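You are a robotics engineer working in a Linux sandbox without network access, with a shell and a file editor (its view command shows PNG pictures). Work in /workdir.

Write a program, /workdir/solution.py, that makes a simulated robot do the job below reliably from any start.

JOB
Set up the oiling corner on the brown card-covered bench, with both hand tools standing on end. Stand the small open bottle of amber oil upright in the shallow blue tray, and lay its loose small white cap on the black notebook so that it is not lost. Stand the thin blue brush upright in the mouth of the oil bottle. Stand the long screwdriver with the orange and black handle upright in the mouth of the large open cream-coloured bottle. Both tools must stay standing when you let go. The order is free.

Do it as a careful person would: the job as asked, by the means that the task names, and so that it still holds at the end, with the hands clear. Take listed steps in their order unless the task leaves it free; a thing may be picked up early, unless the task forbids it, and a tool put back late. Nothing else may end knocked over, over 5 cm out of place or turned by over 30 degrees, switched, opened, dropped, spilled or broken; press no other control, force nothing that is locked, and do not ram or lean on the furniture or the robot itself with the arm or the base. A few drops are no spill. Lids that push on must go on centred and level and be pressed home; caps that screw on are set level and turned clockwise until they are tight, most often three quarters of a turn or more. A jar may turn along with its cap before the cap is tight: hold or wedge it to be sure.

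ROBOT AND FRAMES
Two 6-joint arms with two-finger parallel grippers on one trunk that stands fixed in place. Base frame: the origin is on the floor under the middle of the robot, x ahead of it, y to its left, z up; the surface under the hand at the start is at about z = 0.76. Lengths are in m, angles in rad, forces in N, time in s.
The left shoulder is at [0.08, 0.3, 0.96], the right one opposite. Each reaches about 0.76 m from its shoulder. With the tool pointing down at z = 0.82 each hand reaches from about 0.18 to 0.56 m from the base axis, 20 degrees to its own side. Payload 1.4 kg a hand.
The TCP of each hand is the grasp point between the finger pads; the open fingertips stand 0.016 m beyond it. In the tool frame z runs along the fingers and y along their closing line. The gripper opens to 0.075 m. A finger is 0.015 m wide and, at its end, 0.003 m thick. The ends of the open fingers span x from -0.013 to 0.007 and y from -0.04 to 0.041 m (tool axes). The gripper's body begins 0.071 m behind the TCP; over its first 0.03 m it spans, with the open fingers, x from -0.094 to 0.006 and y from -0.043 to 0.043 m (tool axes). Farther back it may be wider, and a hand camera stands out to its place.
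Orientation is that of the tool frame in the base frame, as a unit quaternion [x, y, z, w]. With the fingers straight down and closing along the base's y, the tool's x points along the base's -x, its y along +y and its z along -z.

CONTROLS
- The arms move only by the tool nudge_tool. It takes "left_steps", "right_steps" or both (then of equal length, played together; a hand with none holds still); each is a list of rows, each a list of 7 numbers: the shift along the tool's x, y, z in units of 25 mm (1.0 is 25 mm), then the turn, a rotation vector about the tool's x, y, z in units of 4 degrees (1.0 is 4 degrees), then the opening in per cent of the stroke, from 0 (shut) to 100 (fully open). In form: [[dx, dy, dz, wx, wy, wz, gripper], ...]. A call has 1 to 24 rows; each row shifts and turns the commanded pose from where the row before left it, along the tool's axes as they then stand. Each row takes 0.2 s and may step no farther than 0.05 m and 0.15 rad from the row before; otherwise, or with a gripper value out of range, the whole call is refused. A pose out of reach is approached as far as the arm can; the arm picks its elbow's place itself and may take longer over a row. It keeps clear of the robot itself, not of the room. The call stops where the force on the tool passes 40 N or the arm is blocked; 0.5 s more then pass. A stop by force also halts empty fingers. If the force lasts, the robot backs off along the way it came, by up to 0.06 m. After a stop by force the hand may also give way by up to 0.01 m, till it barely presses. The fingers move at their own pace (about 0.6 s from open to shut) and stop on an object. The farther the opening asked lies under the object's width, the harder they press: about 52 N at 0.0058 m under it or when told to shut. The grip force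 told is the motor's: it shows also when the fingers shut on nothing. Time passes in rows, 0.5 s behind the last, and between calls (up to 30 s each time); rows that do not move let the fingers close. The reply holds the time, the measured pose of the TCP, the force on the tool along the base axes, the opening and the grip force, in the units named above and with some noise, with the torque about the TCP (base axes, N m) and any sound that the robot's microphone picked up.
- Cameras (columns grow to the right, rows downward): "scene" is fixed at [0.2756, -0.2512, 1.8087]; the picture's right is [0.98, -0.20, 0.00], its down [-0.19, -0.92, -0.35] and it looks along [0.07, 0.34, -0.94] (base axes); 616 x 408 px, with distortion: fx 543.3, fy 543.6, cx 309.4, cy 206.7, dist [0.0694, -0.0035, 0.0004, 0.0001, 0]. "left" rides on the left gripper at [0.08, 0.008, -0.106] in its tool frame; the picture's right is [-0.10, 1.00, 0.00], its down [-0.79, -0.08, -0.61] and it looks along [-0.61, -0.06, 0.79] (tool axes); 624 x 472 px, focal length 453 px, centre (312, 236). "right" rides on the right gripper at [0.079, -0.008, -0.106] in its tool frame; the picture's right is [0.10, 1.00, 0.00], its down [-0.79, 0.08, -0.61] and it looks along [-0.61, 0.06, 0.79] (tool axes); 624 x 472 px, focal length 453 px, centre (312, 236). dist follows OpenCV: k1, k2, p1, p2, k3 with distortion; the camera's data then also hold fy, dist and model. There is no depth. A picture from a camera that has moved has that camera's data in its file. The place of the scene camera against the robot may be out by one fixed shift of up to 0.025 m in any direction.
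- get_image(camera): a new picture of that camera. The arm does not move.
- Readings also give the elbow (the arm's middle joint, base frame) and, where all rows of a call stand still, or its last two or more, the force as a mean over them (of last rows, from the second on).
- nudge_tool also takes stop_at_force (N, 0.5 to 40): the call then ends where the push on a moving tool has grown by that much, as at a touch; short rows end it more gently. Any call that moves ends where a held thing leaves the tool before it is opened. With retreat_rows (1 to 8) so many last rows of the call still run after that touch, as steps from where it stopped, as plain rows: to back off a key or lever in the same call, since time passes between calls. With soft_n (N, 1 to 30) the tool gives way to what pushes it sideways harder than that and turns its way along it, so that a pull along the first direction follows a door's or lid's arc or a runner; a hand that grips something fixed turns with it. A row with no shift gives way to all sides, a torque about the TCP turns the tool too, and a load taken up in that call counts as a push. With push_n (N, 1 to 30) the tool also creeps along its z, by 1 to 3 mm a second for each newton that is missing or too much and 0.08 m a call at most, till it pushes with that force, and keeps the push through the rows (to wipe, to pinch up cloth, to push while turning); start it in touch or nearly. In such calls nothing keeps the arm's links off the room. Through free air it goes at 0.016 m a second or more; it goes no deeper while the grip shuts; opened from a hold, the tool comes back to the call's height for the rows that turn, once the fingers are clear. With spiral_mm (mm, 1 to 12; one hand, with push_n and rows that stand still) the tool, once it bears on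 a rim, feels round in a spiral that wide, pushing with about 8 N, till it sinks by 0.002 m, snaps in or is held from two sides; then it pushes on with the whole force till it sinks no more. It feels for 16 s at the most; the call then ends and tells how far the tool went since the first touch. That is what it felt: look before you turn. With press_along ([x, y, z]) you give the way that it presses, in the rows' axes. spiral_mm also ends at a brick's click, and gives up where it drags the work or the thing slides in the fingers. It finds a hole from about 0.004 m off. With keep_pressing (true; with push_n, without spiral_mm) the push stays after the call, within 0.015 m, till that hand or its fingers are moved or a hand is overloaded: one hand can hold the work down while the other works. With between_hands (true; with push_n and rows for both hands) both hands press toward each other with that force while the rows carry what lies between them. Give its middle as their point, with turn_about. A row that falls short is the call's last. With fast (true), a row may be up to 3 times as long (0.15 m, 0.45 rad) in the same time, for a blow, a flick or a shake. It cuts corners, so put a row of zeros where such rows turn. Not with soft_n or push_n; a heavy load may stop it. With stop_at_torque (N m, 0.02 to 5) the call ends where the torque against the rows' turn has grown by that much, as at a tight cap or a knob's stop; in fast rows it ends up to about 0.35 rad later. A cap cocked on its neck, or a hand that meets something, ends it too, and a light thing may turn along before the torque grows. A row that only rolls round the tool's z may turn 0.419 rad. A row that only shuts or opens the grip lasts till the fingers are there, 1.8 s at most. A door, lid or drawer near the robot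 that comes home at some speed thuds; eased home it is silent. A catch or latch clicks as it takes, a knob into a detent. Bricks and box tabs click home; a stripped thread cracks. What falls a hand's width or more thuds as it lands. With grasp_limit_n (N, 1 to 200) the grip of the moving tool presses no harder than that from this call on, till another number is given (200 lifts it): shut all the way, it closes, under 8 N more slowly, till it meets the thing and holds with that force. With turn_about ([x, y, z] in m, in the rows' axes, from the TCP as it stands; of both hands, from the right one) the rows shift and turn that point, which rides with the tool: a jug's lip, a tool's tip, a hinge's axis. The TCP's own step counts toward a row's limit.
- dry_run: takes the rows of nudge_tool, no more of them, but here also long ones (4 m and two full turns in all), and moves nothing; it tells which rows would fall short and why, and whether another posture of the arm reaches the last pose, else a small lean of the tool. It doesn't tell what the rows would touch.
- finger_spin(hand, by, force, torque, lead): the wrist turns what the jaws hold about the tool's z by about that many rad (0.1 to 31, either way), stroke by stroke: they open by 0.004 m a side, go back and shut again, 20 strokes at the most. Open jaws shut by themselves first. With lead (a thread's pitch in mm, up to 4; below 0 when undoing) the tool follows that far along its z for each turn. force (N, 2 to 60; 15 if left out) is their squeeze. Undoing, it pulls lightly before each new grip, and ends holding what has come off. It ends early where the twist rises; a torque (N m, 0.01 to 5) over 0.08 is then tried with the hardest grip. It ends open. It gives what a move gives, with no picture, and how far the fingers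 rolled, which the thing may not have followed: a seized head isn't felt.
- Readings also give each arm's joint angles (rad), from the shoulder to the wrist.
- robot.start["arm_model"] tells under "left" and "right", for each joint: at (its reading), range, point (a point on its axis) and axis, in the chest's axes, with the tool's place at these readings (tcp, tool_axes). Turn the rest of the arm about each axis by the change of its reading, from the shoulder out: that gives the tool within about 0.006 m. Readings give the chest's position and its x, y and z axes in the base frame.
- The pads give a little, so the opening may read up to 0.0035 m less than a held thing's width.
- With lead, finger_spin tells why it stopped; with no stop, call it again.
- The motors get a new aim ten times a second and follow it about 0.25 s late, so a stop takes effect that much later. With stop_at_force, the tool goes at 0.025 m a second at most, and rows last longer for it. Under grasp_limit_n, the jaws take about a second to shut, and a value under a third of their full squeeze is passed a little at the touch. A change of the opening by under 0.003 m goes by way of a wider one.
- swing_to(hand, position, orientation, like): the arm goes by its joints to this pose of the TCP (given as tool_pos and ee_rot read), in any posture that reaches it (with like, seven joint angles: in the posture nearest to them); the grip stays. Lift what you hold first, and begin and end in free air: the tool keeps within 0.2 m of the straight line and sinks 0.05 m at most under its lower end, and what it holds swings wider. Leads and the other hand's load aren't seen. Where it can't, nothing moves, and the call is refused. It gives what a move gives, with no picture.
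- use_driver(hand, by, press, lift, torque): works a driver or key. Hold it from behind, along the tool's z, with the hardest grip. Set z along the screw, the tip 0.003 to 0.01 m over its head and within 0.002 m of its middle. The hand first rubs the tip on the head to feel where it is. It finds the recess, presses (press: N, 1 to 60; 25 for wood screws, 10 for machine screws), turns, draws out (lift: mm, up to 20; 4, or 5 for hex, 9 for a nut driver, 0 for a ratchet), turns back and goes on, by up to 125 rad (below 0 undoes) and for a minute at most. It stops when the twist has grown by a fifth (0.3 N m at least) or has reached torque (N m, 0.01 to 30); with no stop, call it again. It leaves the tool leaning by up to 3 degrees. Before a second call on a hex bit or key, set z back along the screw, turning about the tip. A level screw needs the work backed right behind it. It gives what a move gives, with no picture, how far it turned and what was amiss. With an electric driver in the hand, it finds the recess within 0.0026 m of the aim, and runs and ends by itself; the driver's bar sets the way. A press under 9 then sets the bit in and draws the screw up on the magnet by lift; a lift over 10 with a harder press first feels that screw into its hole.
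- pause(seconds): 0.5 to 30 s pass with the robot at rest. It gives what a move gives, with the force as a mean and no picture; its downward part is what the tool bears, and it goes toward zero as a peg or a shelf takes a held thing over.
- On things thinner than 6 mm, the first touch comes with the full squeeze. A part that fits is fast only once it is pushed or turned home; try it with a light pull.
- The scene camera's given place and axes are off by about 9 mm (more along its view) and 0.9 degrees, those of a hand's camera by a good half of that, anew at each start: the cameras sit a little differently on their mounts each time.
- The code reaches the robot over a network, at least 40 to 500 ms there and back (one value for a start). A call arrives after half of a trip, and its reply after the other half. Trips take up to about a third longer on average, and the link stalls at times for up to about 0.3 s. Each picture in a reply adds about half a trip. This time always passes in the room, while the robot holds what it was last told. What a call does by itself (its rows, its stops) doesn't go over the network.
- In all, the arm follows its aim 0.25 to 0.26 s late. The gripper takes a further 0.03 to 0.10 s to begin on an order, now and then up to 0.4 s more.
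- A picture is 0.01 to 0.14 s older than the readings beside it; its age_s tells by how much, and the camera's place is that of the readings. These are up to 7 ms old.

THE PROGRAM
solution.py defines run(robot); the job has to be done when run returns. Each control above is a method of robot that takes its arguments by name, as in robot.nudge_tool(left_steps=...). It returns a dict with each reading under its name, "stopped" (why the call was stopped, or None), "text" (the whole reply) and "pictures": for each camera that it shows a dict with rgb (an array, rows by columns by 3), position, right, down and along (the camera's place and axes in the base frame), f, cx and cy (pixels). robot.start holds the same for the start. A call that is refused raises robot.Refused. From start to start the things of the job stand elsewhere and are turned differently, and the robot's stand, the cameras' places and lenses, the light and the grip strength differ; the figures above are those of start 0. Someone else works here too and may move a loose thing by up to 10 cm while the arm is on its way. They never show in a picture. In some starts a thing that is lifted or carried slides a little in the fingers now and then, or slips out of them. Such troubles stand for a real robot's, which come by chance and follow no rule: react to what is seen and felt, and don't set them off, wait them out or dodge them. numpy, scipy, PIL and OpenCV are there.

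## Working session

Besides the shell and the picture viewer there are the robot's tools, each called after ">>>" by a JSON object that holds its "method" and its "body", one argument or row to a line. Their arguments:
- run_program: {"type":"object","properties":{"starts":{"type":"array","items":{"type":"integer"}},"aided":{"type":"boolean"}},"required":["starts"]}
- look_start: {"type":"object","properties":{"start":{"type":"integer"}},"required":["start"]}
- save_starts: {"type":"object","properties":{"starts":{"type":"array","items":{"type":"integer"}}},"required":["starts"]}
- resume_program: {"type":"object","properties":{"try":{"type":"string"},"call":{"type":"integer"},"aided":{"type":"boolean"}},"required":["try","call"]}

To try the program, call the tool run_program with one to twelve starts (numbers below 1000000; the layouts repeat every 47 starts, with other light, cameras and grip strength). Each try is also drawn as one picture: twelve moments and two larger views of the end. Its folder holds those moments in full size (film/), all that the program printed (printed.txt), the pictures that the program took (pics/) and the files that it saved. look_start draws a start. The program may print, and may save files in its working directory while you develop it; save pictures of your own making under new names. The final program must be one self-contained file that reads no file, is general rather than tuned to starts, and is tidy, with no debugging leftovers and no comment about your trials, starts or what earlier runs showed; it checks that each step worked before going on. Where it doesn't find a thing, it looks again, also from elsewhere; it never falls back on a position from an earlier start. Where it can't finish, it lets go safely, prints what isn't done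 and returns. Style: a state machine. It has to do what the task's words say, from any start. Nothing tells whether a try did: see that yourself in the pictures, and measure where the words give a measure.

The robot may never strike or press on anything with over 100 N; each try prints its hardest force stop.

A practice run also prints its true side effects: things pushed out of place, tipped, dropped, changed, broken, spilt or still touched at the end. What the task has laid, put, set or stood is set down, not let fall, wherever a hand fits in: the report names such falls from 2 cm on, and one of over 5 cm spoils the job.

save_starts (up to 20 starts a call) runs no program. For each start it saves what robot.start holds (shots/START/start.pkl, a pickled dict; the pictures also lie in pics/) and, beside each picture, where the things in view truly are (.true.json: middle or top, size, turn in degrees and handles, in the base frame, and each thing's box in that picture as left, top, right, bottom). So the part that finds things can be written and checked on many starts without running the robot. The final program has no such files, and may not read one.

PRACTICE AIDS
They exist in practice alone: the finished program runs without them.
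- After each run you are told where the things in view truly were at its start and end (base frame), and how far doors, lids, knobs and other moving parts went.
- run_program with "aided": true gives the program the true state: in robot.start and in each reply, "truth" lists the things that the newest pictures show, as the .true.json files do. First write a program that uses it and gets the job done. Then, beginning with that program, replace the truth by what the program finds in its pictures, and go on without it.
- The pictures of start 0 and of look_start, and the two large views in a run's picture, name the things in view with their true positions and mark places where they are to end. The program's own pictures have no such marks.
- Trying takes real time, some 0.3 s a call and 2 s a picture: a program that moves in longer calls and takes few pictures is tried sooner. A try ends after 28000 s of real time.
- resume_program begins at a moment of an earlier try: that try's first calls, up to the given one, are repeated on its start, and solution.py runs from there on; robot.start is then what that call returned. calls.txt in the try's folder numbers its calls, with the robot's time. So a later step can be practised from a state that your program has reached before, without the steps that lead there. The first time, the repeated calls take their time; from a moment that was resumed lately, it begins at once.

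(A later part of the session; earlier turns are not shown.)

View /workdir/viz/s0.png

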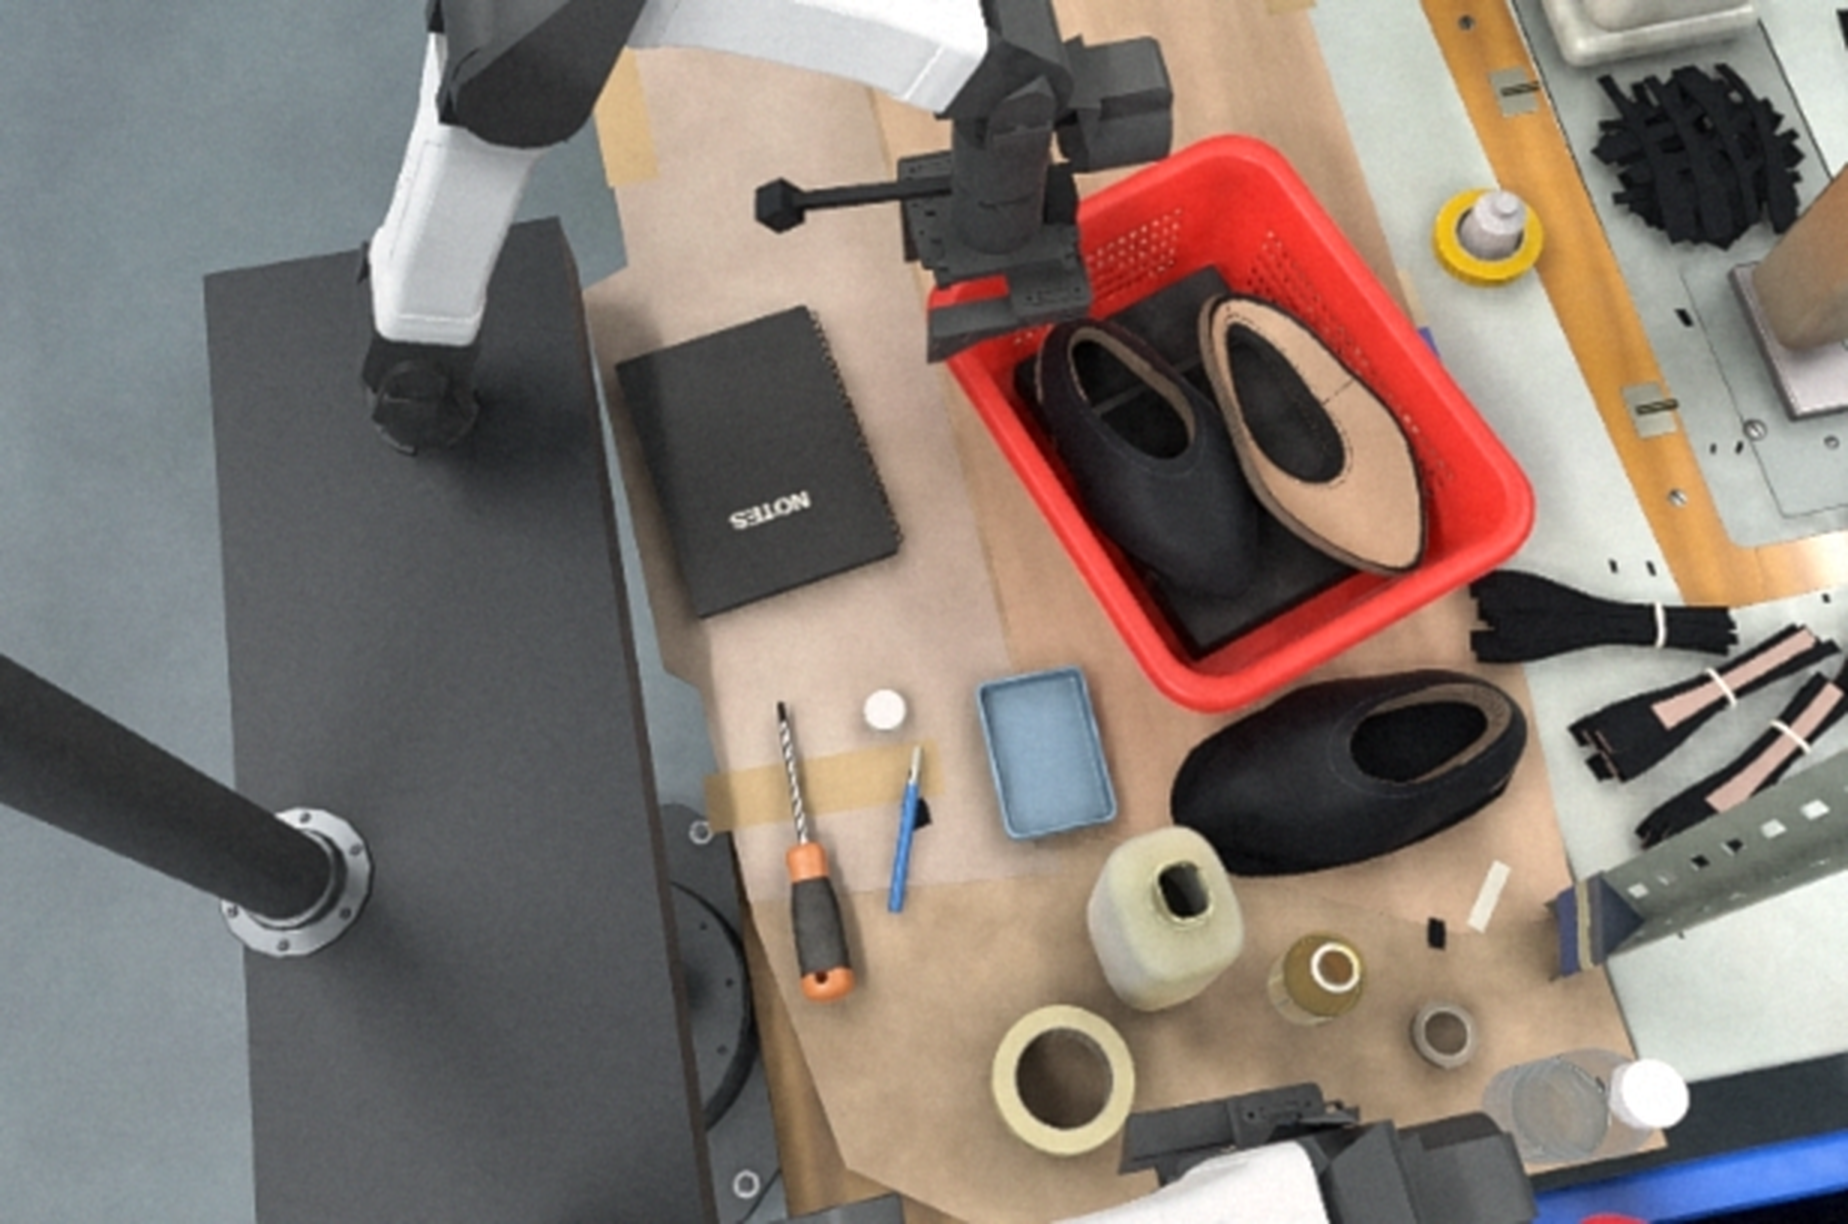

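View /workdir/viz/m0.png

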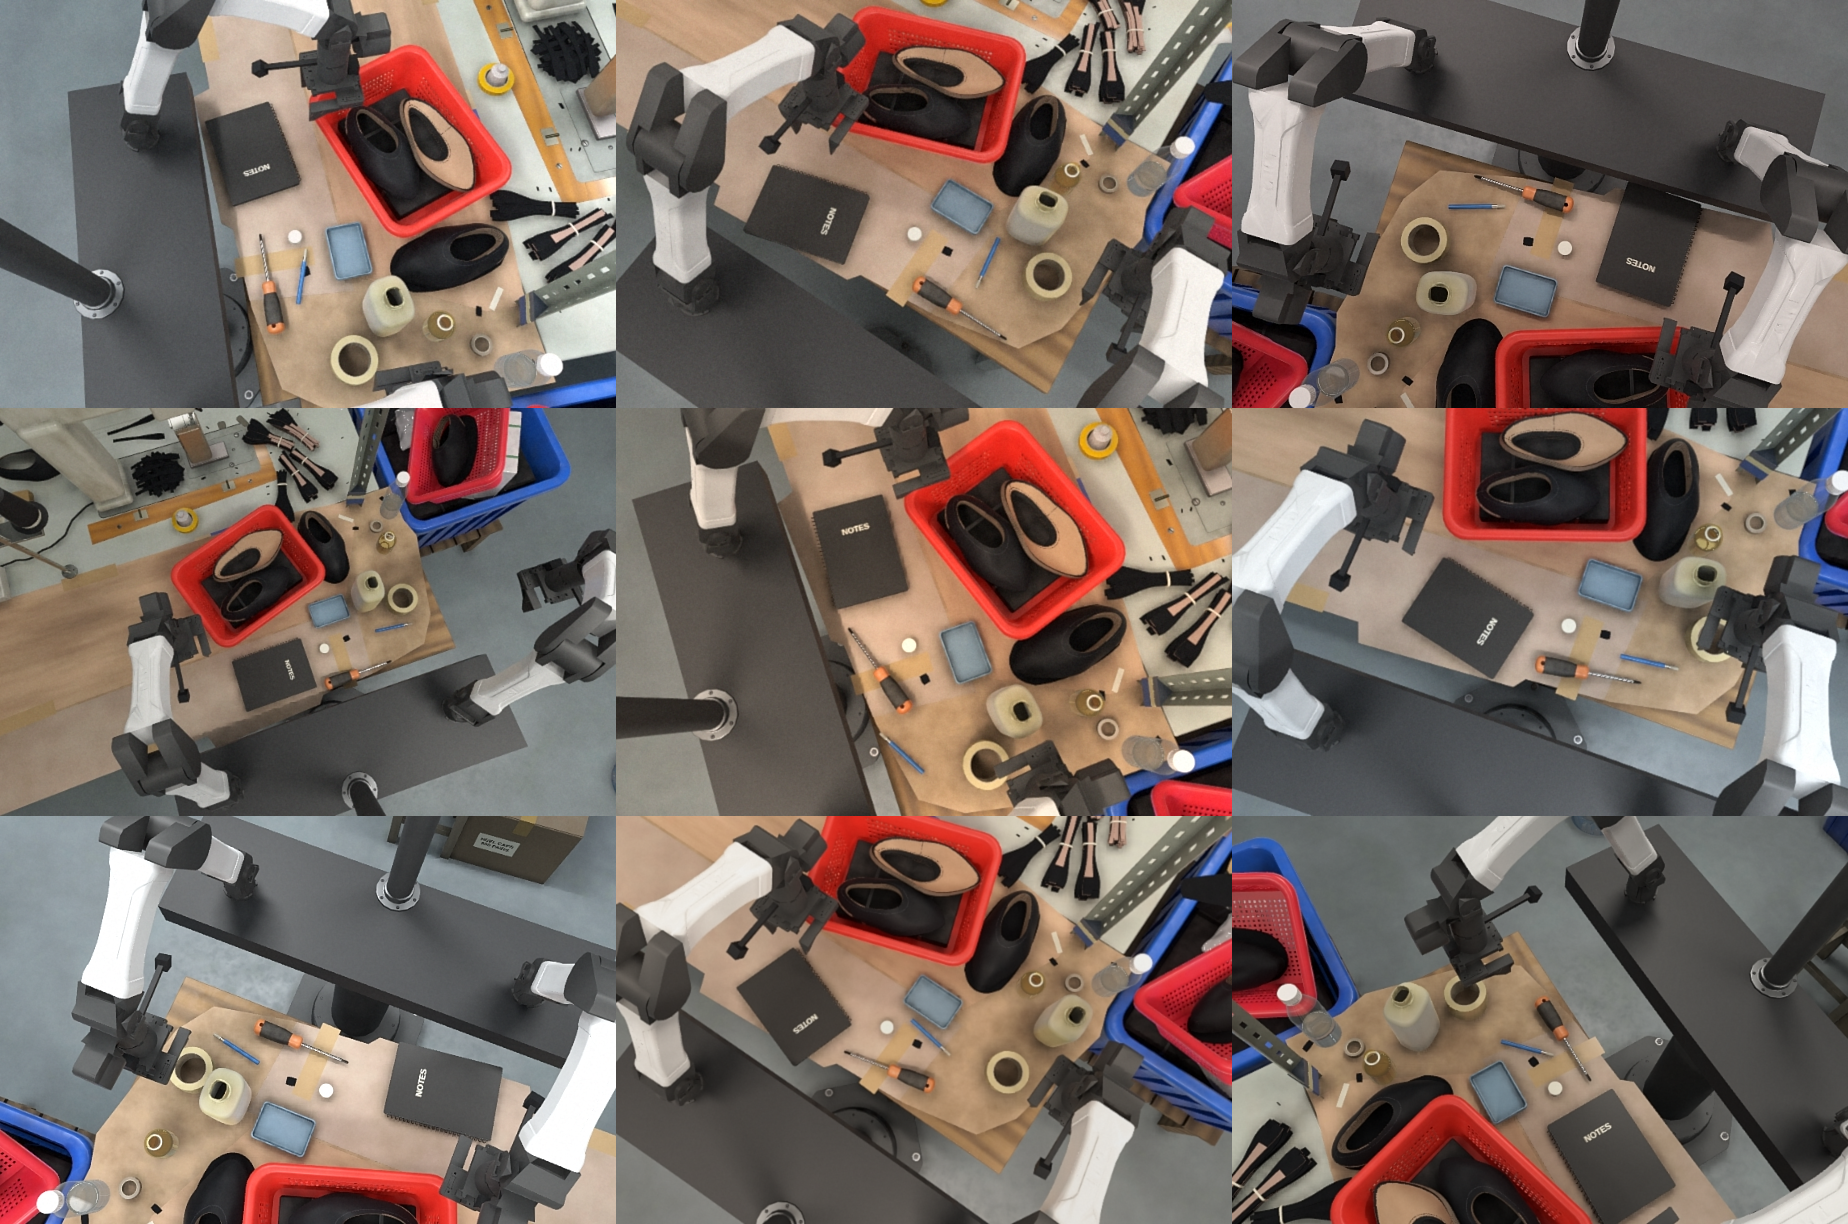

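View /workdir/viz/m1.png

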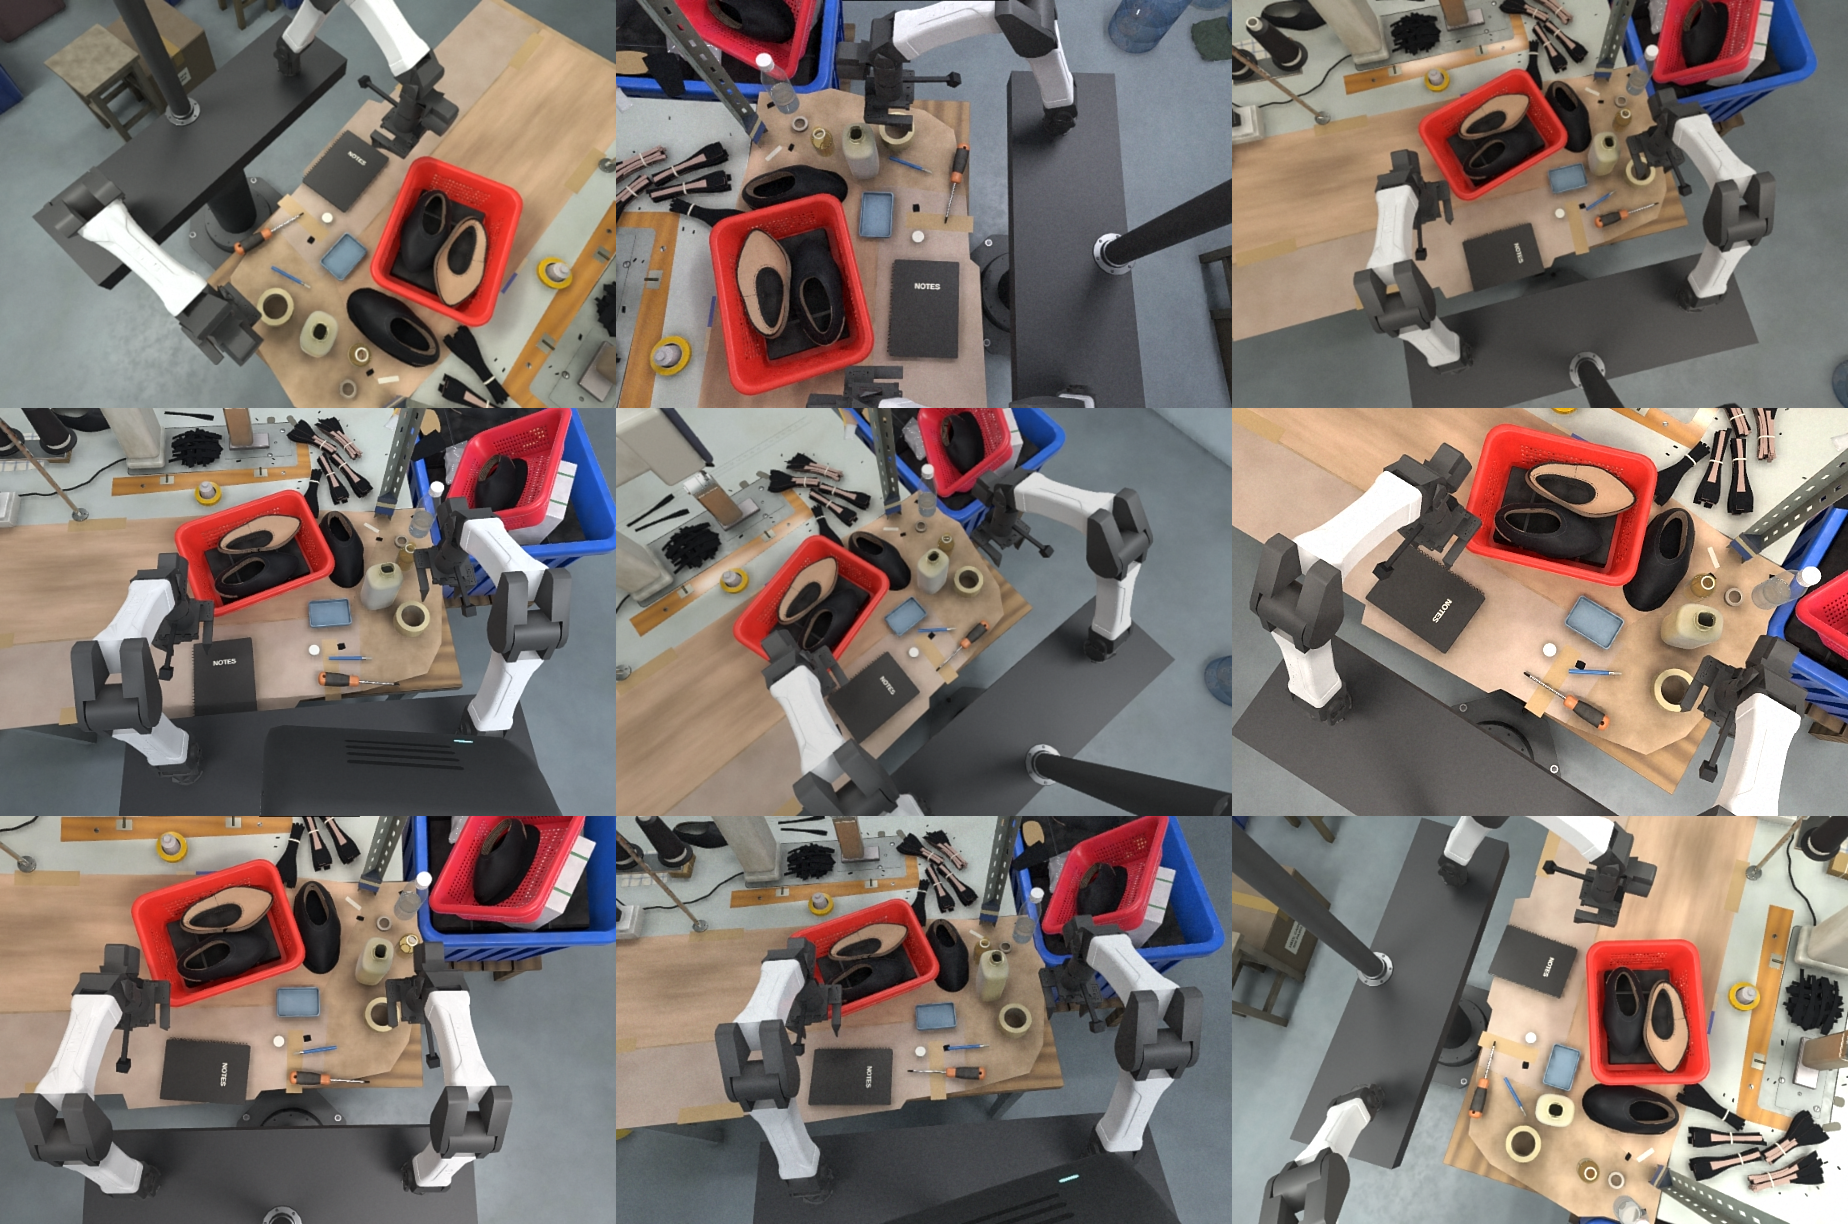

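View /workdir/viz/m2.png

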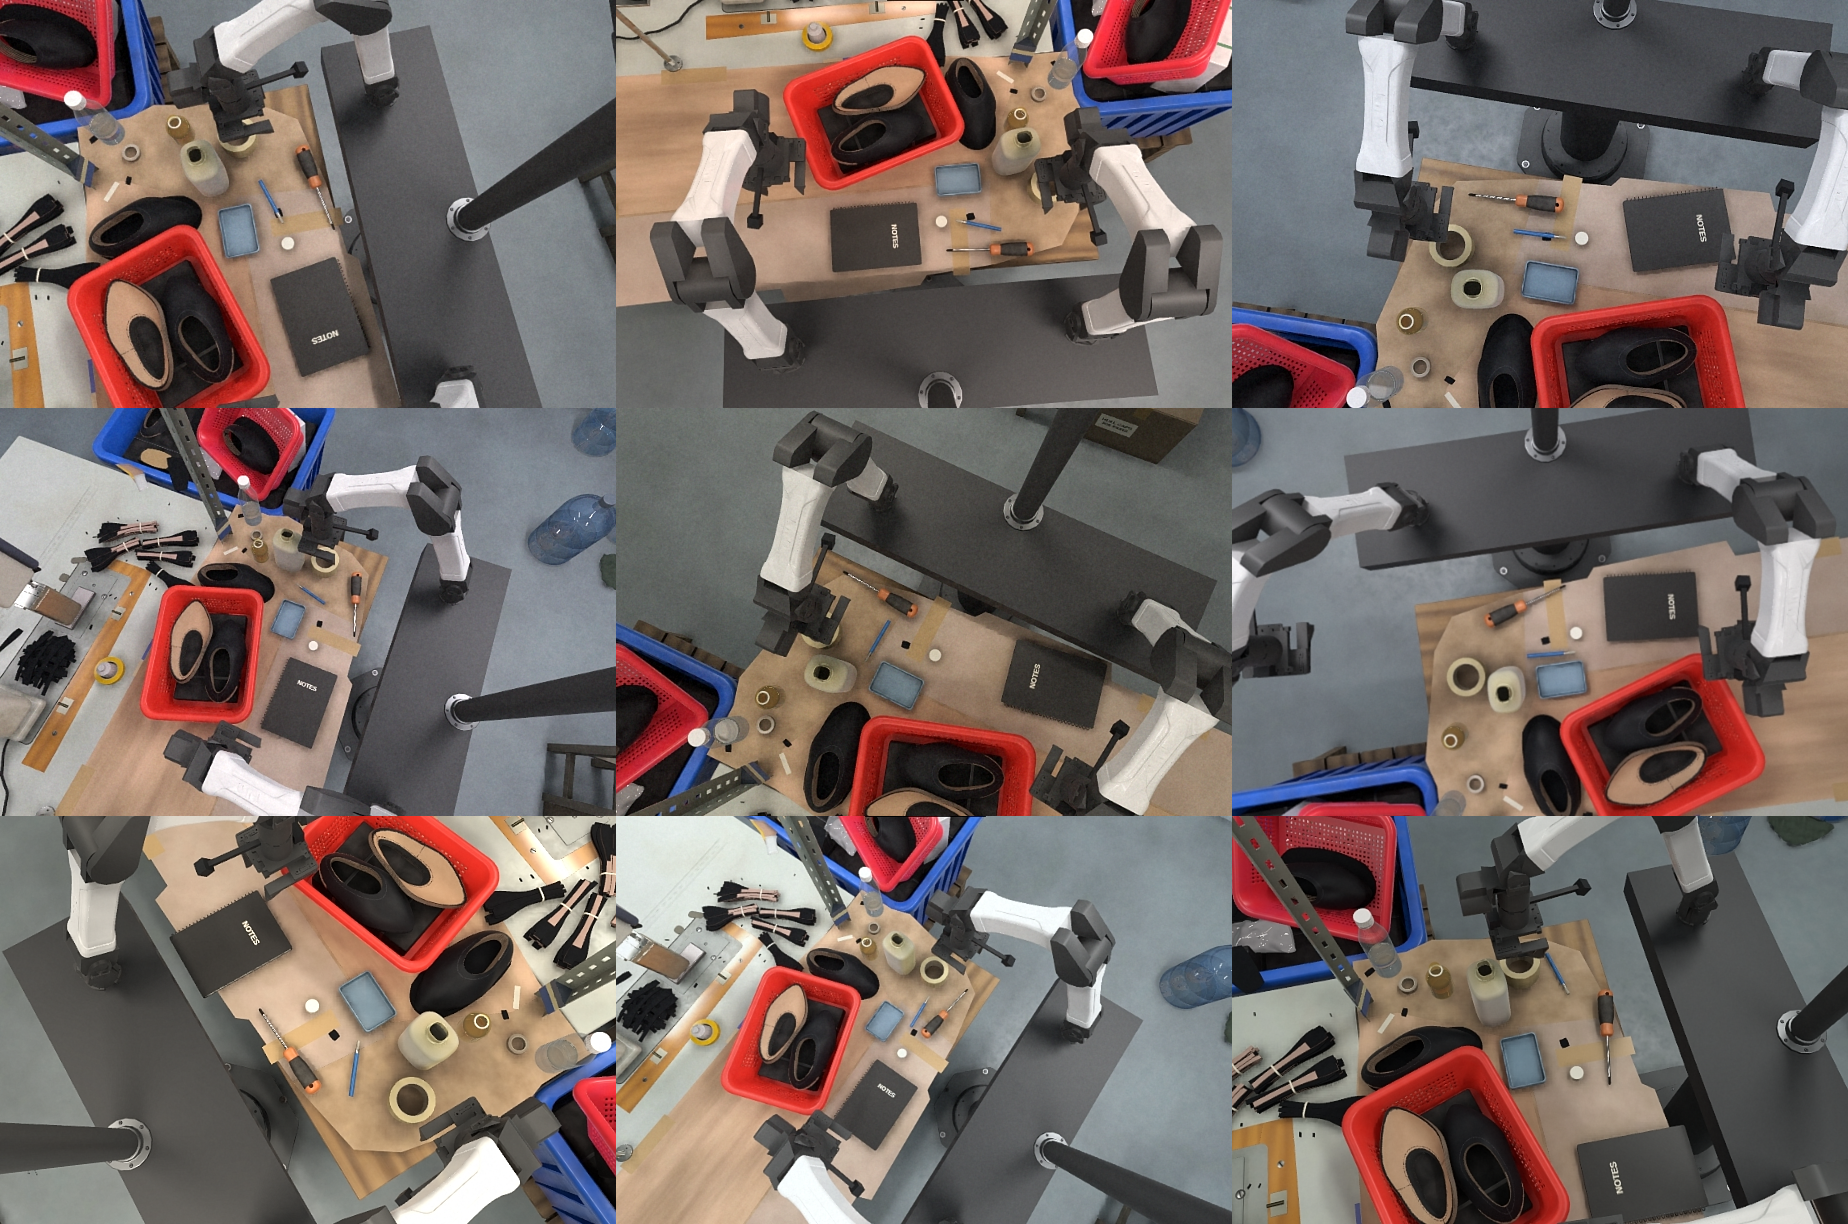

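```bash
cd /workdir; python3 - <<'E'
import json,pickle
for s in range(39):
    d=pickle.load(open(f'shots/{s}/start.pkl','rb'))
    t=json.load(open(f'shots/{s}/pics/000_scene.true.json'))['things']
    print(s,d['left_tool_pos'],d['right_tool_pos'],d['right_ee_rot'],[ (x['name'],x['centre'],x['size']) for x in t if x['name'] in('water bottle','small tape roll','strap snippet')])
print(json.load(open('shots/0/pics/000_scene.true.json')).keys())
E
```

```text
0 [0.3973, 0.3005, 0.8854] [0.3992, -0.2978, 0.8846] [-0.004, 1.0, 0.004, 0.005] []
1 [0.3987, 0.2997, 0.8846] [0.3993, -0.3003, 0.8848] [-0.001, 1.0, 0.004, 0.004] []
2 [0.3976, 0.3, 0.885] [0.3978, -0.3032, 0.8847] [0.0, 1.0, -0.003, 0.002] []
3 [0.3945, 0.2997, 0.8916] [0.2309, -0.6099, 0.8829] [0.0, 1.0, -0.004, -0.004] []
4 [0.3936, 0.3021, 0.8907] [0.3971, -0.3001, 0.8842] [-0.004, 1.0, -0.003, 0.0] [('small tape roll', [0.625, -0.267, 0.766], [0.04, 0.04, 0.012])]Traceback (most recent call last):
  File "<stdin>", line 5, in <module>
KeyError: 'size'
```

```bash
cd /workdir
cat > tools/kin.py <<'E'
import numpy as np
from scipy.spatial.transform import Rotation as Rot
SIDE={'left':1.0,'right':-1.0}
UPPER,FORE,FORE_BEND,WRIST,HAND,CRANK=0.264,0.2523,0.2402,0.0735,0.1667,0.044
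LO=np.array([-2.58,-1.535,0.035,-1.535,-1.535,-2.059]); HI=np.array([2.58,2.059,3.054,1.535,1.535,2.059])
def rx(a): c,s=np.cos(a),np.sin(a); return np.array([[1,0,0],[0,c,-s],[0,s,c]])
def ry(a): c,s=np.cos(a),np.sin(a); return np.array([[c,0,s],[0,1,0],[-s,0,c]])
def rz(a): c,s=np.cos(a),np.sin(a); return np.array([[c,-s,0],[s,c,0],[0,0,1]])
def joints(hand,r):
    r=np.array(r); s=-SIDE[hand]
    return np.array([s*r[0],r[1],r[3],r[4],s*(r[5]-np.pi/2),s*r[6]])
def readings(hand,q):
    s=-SIDE[hand]
    return [s*q[0],q[1],0.0,q[2],q[3],s*q[4]+np.pi/2,s*q[5]]
def chain(hand,q):
    b=np.array([0.06,0.3*SIDE[hand],0.96]); R1=rz(q[0]); sh=b+R1[:,0]*0.02
    R2=R1@ry(q[1]); el=sh+R2[:,2]*UPPER
    R3=R1@ry(q[1]+q[2]-FORE_BEND); w1=el+R3[:,2]*FORE
    R4=R1@ry(q[1]+q[2]+q[3]); w2=w1+R4[:,2]*WRIST
    R5=R4@rx(q[4]); R=R5@rz(q[5])
    p=w2+R[:,2]*HAND+R[:,0]*CRANK
    pts=[b,sh,el,w1,w2,w2]; axes=[R1[:,2],R1[:,1],R1[:,1],R1[:,1],R4[:,0],R[:,2]]
    return p,R,pts,axes
def fk(hand,q): return chain(hand,q)[:2]
def ik(hand,p,R):
    w2=p-R[:,2]*HAND-R[:,0]*CRANK
    d=w2-np.array([0.06,0.3*SIDE[hand],0.96]); q0=np.arctan2(d[1],d[0])
    M=rz(-q0)@R
    q4=np.arcsin(np.clip(-M[1,2],-1,1)); pitch=np.arctan2(M[0,2],M[2,2])%(2*np.pi)
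    q5=np.arctan2(M[1,0],M[1,1])
    u=np.hypot(d[0],d[1])-0.02-WRIST*np.sin(pitch); v=d[2]-WRIST*np.cos(pitch)
    c=(u*u+v*v-UPPER**2-FORE**2)/(2*UPPER*FORE)
    if abs(c)>=1: return None
    e=np.arccos(c); q1=np.arctan2(u,v)-np.arctan2(FORE*np.sin(e),UPPER+FORE*c)
    q2=e+FORE_BEND
    return np.array([q0,q1,q2,pitch-q1-q2,q4,q5])
def margin(q): return -1 if q is None else float(np.min(np.minimum(q-LO,HI-q)))
E
python3 - <<'E'
import sys; sys.path.insert(0,'/workdir/tools')
from kin import *
import pickle
np.set_printoptions(precision=4,suppress=True)
for s in (0,3,12,23,4,15):
    d=pickle.load(open(f'/workdir/shots/{s}/start.pkl','rb'))
    for h in ('left','right'):
        m=d['arm_model'][h]
        q=joints(h,m['at']); p,R=fk(h,q)
        print(s,h,q,p-np.array(m['tcp'])-[0,0,.96],Rot.from_matrix(R@np.array(m['tool_axes'])).as_rotvec(),np.abs(ik(h,p,R)-q).max()<1e-9)
E
```

```text
0 left [0.0038 0.4651 1.6275 1.0469 0.0061 0.0051] [ 0.0001 -0.      0.0001] [ 0.     -0.0001  0.0001] True
0 right [ 0.0042  0.4669  1.6275  1.0374 -0.0066 -0.0045] [0.     0.     0.0001] [-0. -0.  0.] True
3 left [-0.0047  0.4602  1.6113  1.0809 -0.0058  0.0035] [0.0001 0.     0.0001] [-0.0001 -0.0001 -0.0001] True
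3 right [-0.9608  0.4543  1.656   1.0296  0.0093 -0.9603] [ 0.     -0.0001  0.0001] [-0.     -0.0001 -0.    ] True
12 left [-0.0051  0.1384  2.0647  0.9311 -0.0058  0.0019] [ 0.0001 -0.      0.0001] [ 0.     -0.0002 -0.    ] True
12 right [ 0.0059  0.4679  1.6282  1.0463  0.0068 -0.0037] [0.0001 0.     0.0001] [-0.     -0.0001  0.    ] True
23 left [-0.004   0.4625  1.6284  1.0446 -0.0066  0.0052] [ 0.     -0.      0.0001] [0.     0.     0.0001] True
23 right [-0.824   0.451   1.6373  1.0388  0.012  -0.8217] [-0.     -0.      0.0001] [-0.      0.     -0.0001] True
4 left [ 0.0054  0.4611  1.6146  1.0791 -0.0005  0.0052] [0.0001 0.     0.0001] [ 0.0001 -0.     -0.    ] True
4 right [ 0.0044  0.4684  1.6279  1.046   0.0079 -0.0021] [0.     0.0001 0.0001] [-0.0001  0.0001  0.0001] True
15 left [-0.0051  0.4651  1.6256  1.0475 -0.0052  0.0038] [0.0001 0.     0.0002] [-0.     -0.0001  0.0001] True
15 right [ 0.0061  0.4676  1.6273  1.0449  0.0054 -0.0037] [ 0.0001 -0.      0.0001] [-0.     -0.0001 -0.    ] True
```

```bash
cd /workdir; cat > tools/expbase.py <<'E'
import pickle,time,os
np.set_printoptions(precision=4,suppress=True,linewidth=200)
def tool_R(az,tilt=0.0,side=0.0):
    return rz(az)@ry(np.pi-tilt)@rx(side)
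class Ex:
    def __init__(s,robot):
        s.r=robot; s.last=robot.start; s.log=[]; s.cmd={}; s.grip={'left':100,'right':100}
        for h in SIDE: s.cmd[h]=s.pose(h)
        s.log.append(('start',robot.start,dict(s.cmd)))
    def pose(s,h): return np.array(s.last[h+'_tool_pos']),Rot.from_quat(s.last[h+'_ee_rot']).as_matrix()
    def rows(s,h,poses):
        out=[]; p0,R0=s.cmd[h]
        for p,R in poses:
            out.append([*(R0.T@(p-p0)/0.025),*(Rot.from_matrix(R0.T@R).as_rotvec()/np.radians(4)),s.grip[h]]); p0,R0=p,R
        return [[float(x) for x in r] for r in out]
    def play(s,h,poses,**kw):
        for i in range(0,len(poses),24):
            part=poses[i:i+24]; t=time.time()
            s.last=s.r.nudge_tool(**{h+'_steps':s.rows(h,part)},**kw); s.cmd[h]=part[-1]
            p,R=s.pose(h)
            print('t',s.last['time'],h,'cmd',part[-1][0],'err',p-part[-1][0],np.degrees(Rot.from_matrix(R@part[-1][1].T).as_rotvec()),'F',s.last[h+'_ft_force'],'w',s.last[h+'_width'],'stop',s.last['stopped'],'pics',list(s.last.get('pictures',{})),'%.1f'%(time.time()-t))
            if s.last['stopped']: print(s.last['text']); return False
        return True
    def jmove(s,h,p,R,**kw):
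        q0=ik(h,*s.cmd[h]); q1=ik(h,np.array(p),R)
        if margin(q1)<0.02: print('unreachable',p,q1); return False
        n=1
        while True:
            ps=[fk(h,q0+(q1-q0)*k/n) for k in range(n+1)]
            if all(np.linalg.norm(a[0]-b[0])<0.035 and Rot.from_matrix(a[1].T@b[1]).magnitude()<0.13 for a,b in zip(ps,ps[1:])): break
            n+=1
        return s.play(h,ps[1:],**kw)
    def lmove(s,h,p,R=None,step=0.02,**kw):
        p0,R0=s.cmd[h]; R=R0 if R is None else R; p=np.array(p)
        rv=Rot.from_matrix(R0.T@R).as_rotvec(); n=max(1,int(np.ceil(max(np.linalg.norm(p-p0)/step,np.linalg.norm(rv)/0.1))))
        return s.play(h,[(p0+(p-p0)*k/n,R0@Rot.from_rotvec(rv*k/n).as_matrix()) for k in range(1,n+1)],**kw)
    def setgrip(s,h,g,n=1,**kw):
        s.grip[h]=g; return s.play(h,[s.cmd[h]]*n,**kw)
    def pic(s,c,tag=''):
        r=s.r.get_image(camera=c); s.log.append((c,r,dict(s.cmd),tag)); return r
    def save(s):
        pickle.dump(s.log,open('log.pkl','wb')); print(os.getcwd())
E
cat > tools/e1.py <<'E'
def run(robot):
    e=Ex(robot); d=np.radians
    e.lmove('right',[0.36,-0.3,1.0]); print(e.last['text']); print(e.last.keys())
    r=e.pic('right'); print(r['text'],r.keys())
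    e.lmove('left',[0.3,0.36,1.0])
    for p,az,t,sd in [([0.3,-0.1,1.0],0,0,0),([0.28,-0.02,0.95],0,0,0),([0.28,-0.02,0.88],0,0,0),([0.33,-0.02,0.95],0,-15,0),([0.32,-0.1,0.98],60,0,0),([0.32,-0.08,0.9],90,0,0),([0.32,-0.08,0.9],90,30,0),([0.32,0.02,0.95],-30,0,0),([0.32,0.06,0.92],-70,0,0),([0.32,0.06,0.92],-70,25,0),([0.42,-0.1,1.02],0,0,0),([0.48,-0.15,1.0],0,0,0),([0.45,-0.25,1.0],45,0,0)]:
        if e.jmove('right',p,tool_R(d(az),d(t),d(sd))):
            e.pic('right')
    e.pic('scene')
    e.save()
E
cat tools/kin.py tools/expbase.py tools/e1.py > solution.py
```

```text
(no output)
```

>>> {"method": "run_program", "body": {
  "starts": [0],
  "aided": true
}}

```text
start 0: the program ran to its end; ended at 22 s after 18 calls; force stops 0; side effects: none; picture: runs/004_start0/film.png
truly, at the start (base frame, m): small oil bottle middle [0.551, -0.172, 0.809], turned -110.0 degrees; bobbin tray middle [0.42, 0.01, 0.769], turned 90.0 degrees; small lint brush middle [0.319, -0.022, 0.767], turned 71.0 degrees; cross screwdriver middle [0.25, -0.02, 0.777], turned 90.0 degrees; large glue bottle middle [0.458, -0.124, 0.846], turned 98.0 degrees; lid middle [0.32, 0.06, 0.768], turned 90.0 degrees; tally book middle [0.267, 0.268, 0.768], turned -172.0 degrees; masking tape roll middle [0.382, -0.2, 0.782], turned 90.0 degrees; shoe upper middle [0.528, 0.211, 0.829], its own corners [[0.536, 0.293, 0.813], [0.472, 0.272, 0.814], [0.517, 0.112, 0.813], [0.594, 0.137, 0.811]], 100% lying open; shoe upper middle [0.527, 0.211, 0.826], its own corners [[0.536, 0.293, 0.811], [0.472, 0.272, 0.81], [0.517, 0.112, 0.81], [0.593, 0.137, 0.809]], 100% lying open; shoe upper middle [0.527, 0.211, 0.824], its own corners [[0.536, 0.293, 0.807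], [0.472, 0.272, 0.808], [0.517, 0.112, 0.807], [0.593, 0.137, 0.807]], 100% lying open; shoe upper middle [0.527, 0.211, 0.821], its own corners [[0.536, 0.293, 0.805], [0.472, 0.272, 0.805], [0.517, 0.112, 0.804], [0.593, 0.137, 0.804]], 100% lying open; shoe upper middle [0.528, 0.211, 0.818], its own corners [[0.536, 0.293, 0.802], [0.472, 0.272, 0.802], [0.518, 0.112, 0.802], [0.593, 0.137, 0.802]], 100% lying open; shoe upper middle [0.528, 0.211, 0.816], its own corners [[0.536, 0.293, 0.8], [0.473, 0.272, 0.8], [0.518, 0.112, 0.8], [0.593, 0.137, 0.8]], 100% lying open; red basket middle [0.577, 0.196, 0.814], turned 108.0 degrees; black insole board pack middle [0.577, 0.196, 0.782], turned 108.0 degrees
truly, at the end (base frame, m): small oil bottle middle [0.551, -0.172, 0.809], turned -110.0 degrees; bobbin tray middle [0.42, 0.01, 0.769], turned 90.0 degrees; small lint brush middle [0.319, -0.022, 0.767], turned 71.0 degrees; cross screwdriver middle [0.25, -0.02, 0.777], turned 90.0 degrees; large glue bottle middle [0.458, -0.124, 0.846], turned 98.0 degrees; lid middle [0.32, 0.06, 0.768], turned 90.0 degrees; tally book middle [0.267, 0.268, 0.768], turned -172.0 degrees; strap snippet middle [0.328, -0.012, 0.762], its own corners [[0.336, -0.021, 0.762], [0.333, -0.002, 0.762], [0.319, -0.004, 0.762], [0.322, -0.023, 0.762]], 100% lying open; masking tape roll middle [0.382, -0.2, 0.782], turned 90.0 degrees; shoe upper middle [0.528, 0.211, 0.829], its own corners [[0.536, 0.293, 0.813], [0.472, 0.272, 0.814], [0.517, 0.112, 0.813], [0.594, 0.137, 0.811]], 100% lying open; shoe upper middle [0.527, 0.211, 0.826], its own corners [[0.536, 0.293, 0.811], [0.472, 0.272, 0.81], [0.517, 0.112, 0.81], [0.593, 0.137, 0.809]], 100% lying open; shoe upper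 middle [0.527, 0.211, 0.824], its own corners [[0.536, 0.293, 0.807], [0.472, 0.272, 0.808], [0.517, 0.112, 0.807], [0.593, 0.137, 0.807]], 100% lying open; shoe upper middle [0.527, 0.211, 0.821], its own corners [[0.536, 0.293, 0.805], [0.472, 0.272, 0.805], [0.517, 0.112, 0.804], [0.593, 0.137, 0.804]], 100% lying open; shoe upper middle [0.528, 0.211, 0.818], its own corners [[0.536, 0.293, 0.802], [0.472, 0.272, 0.802], [0.518, 0.112, 0.802], [0.593, 0.137, 0.802]], 100% lying open; shoe upper middle [0.528, 0.211, 0.816], its own corners [[0.536, 0.293, 0.8], [0.473, 0.272, 0.8], [0.518, 0.112, 0.8], [0.593, 0.137, 0.8]], 100% lying open; shoe upper middle [0.642, -0.039, 0.802], its own corners [[0.719, -0.064, 0.776], [0.711, 0.004, 0.777], [0.546, -0.008, 0.789], [0.556, -0.089, 0.786]], 98% lying open
ight_tool_pos: [0.361, -0.2982, 0.993]
right_ee_rot: [-0.003, 1.0, 0.003, -0.002]
right_ft_force: [0.7, 0.2, -2.1]
right_wrist_torque: [0.03, -0.03, 0.01]
right_width: 0.075
right_gripper_force: 0.0
right_joint angles: [0.003, 0.286, 0.0, 1.445, 1.414, 1.564, -0.005]
right_elbow: [0.1552, -0.3001, 1.2128]
right joints allow a turn about the tool's z of: [2.094, -2.094]
chest position: [-0.0001, -0.0, 0.96]
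chest axes: [[1.0, 0.0, 0.0], [0.0, 1.0, 0.0], [0.0, 0.0, 1.0]]
dict_keys(['stopped', 'text', 'time', 'left_tool_pos', 'left_ee_rot', 'left_ft_force', 'left_wrist_torque', 'left_width', 'left_gripper_force', 'left_joint angles', 'left_elbow', 'right_tool_pos', 'right_ee_rot', 'right_ft_force', 'right_wrist_torque', 'right_width', 'right_gripper_force', 'right_joint angles', 'right_elbow', "right joints allow a turn about the tool's z of", 'chest position', 'chest axes', 'truth', 'pictures'])
taken dict_keys(['stopped', 'text', 'taken', 'truth', 'pictures'])
t 4.8 left cmd [0.3  0.36 1.  ] err [-0.0001 -0.0005 -0.0048] [0.0007 0.9174 0.2264] F [-0.7, -0.4, -2.7] w 0.075 stop None pics [] 1.8
t 6.9 right cmd [ 0.3 -0.1  1. ] err [-0.0004  0.0018 -0.0016] [0.6875 0.3438 0.1146] F [0.9, 0.0, 0.2] w 0.075 stop None pics [] 1.4
t 8.5 right cmd [ 0.28 -0.02  0.95] err [-0.0021 -0.      0.0011] [0.4584 0.3438 0.2292] F [-5.0, -4.8, -1.8] w 0.075 stop None pics [] 1.0
t 10.1 right cmd [ 0.28 -0.02  0.88] err [-0.0001  0.0034  0.0031] [ 0.8021 -0.1146  0.2292] F [0.0, 0.5, 2.5] w 0.075 stop None pics [] 0.9
unreachable [0.33, -0.02, 0.95] [ 0.6669  0.8495  0.8135  1.6861 -0.1608  0.6502]
t 12.8 right cmd [ 0.32 -0.1   0.98] err [-0.0002  0.0024 -0.0065] [-0.6565  0.679   0.1006] F [-1.6, -2.2, -3.3] w 0.075 stop None pics [] 2.1
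t 14.8 right cmd [ 0.32 -0.08  0.9 ] err [0.0025 0.0004 0.0042] [ 0.4052 -0.2431 -0.6483] F [0.5, 1.2, 2.1] w 0.075 stop None pics [] 1.4
t 16.7 right cmd [ 0.32 -0.08  0.9 ] err [ 0.0006 -0.0005 -0.0026] [-0.748   0.6319 -0.1663] F [2.7, 2.3, -0.7] w 0.075 stop None pics [] 1.2
t 21.3 right cmd [0.32 0.02 0.95] err [-0.0001 -0.0006  0.0009] [ 0.2726 -0.3102 -0.1285] F [-5.5, -5.9, -2.5] w 0.075 stop None pics [] 3.1
unreachable [0.32, 0.06, 0.92] [0.8587 0.6009 1.2798 1.2609 0.     2.0804]
unreachable [0.32, 0.06, 0.92] [1.0001 0.9436 0.6862 1.7872 0.3429 2.2698]
unreachable [0.42, -0.1, 1.02] None
unreachable [0.48, -0.15, 1.0] None
unreachable [0.45, -0.25, 1.0] [ 0.1903  0.6928  0.8079  1.641  -0.     -0.5951]
/workdir/runs/004_start0
```

```bash
cd /workdir; ls runs/004_start0 runs/004_start0/pics; cat runs/004_start0/calls.txt | cut -c1-200 | head -30; cat > tools/mont.py <<'E'
import sys,glob
from PIL import Image,ImageDraw
def mont(files,out,cols=3,scale=1.0):
    ims=[Image.open(f).convert('RGB') for f in files]
    w=int(max(i.width for i in ims)*scale);h=int(max(i.height for i in ims)*scale)
    W=Image.new('RGB',(w*cols,h*((len(ims)+cols-1)//cols)))
    for k,(i,f) in enumerate(zip(ims,files)):
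        i=i.resize((int(i.width*scale),int(i.height*scale)),Image.LANCZOS)
        ImageDraw.Draw(i).text((3,3),f.split('/')[-1],fill=(255,255,0))
        W.paste(i,(w*(k%cols),h*(k//cols)))
    W.save(out)
if __name__=='__main__':
    mont(sys.argv[4:],sys.argv[1],int(sys.argv[2]),float(sys.argv[3]))
E
python3 tools/mont.py viz/a.png 3 1 runs/004_start0/pics/*.png
```

```text
runs/004_start0:
calls.txt
film
film.png
log.pkl
pics
printed.txt
solution.py

runs/004_start0/pics:
000_left.json
000_left.png
000_right.json
000_right.png
000_scene.json
000_scene.png
002_right.json
002_right.png
006_right.json
006_right.png
008_right.json
008_right.png
010_right.json
010_right.png
013_right.json
013_right.png
015_right.json
015_right.png
017_right.json
017_right.png
020_right.json
020_right.png
021_scene.json
021_scene.png
1 2.0 s nudge_tool
2 2.2 s get_image
3 4.8 s nudge_tool
4 6.9 s nudge_tool
5 7.1 s get_image
6 8.5 s nudge_tool
7 8.7 s get_image
8 10.1 s nudge_tool
9 10.2 s get_image
10 12.8 s nudge_tool
11 13.0 s get_image
12 14.8 s nudge_tool
13 15.0 s get_image
14 16.7 s nudge_tool
15 16.9 s get_image
16 21.3 s nudge_tool
17 21.5 s get_image
18 21.8 s get_image
```

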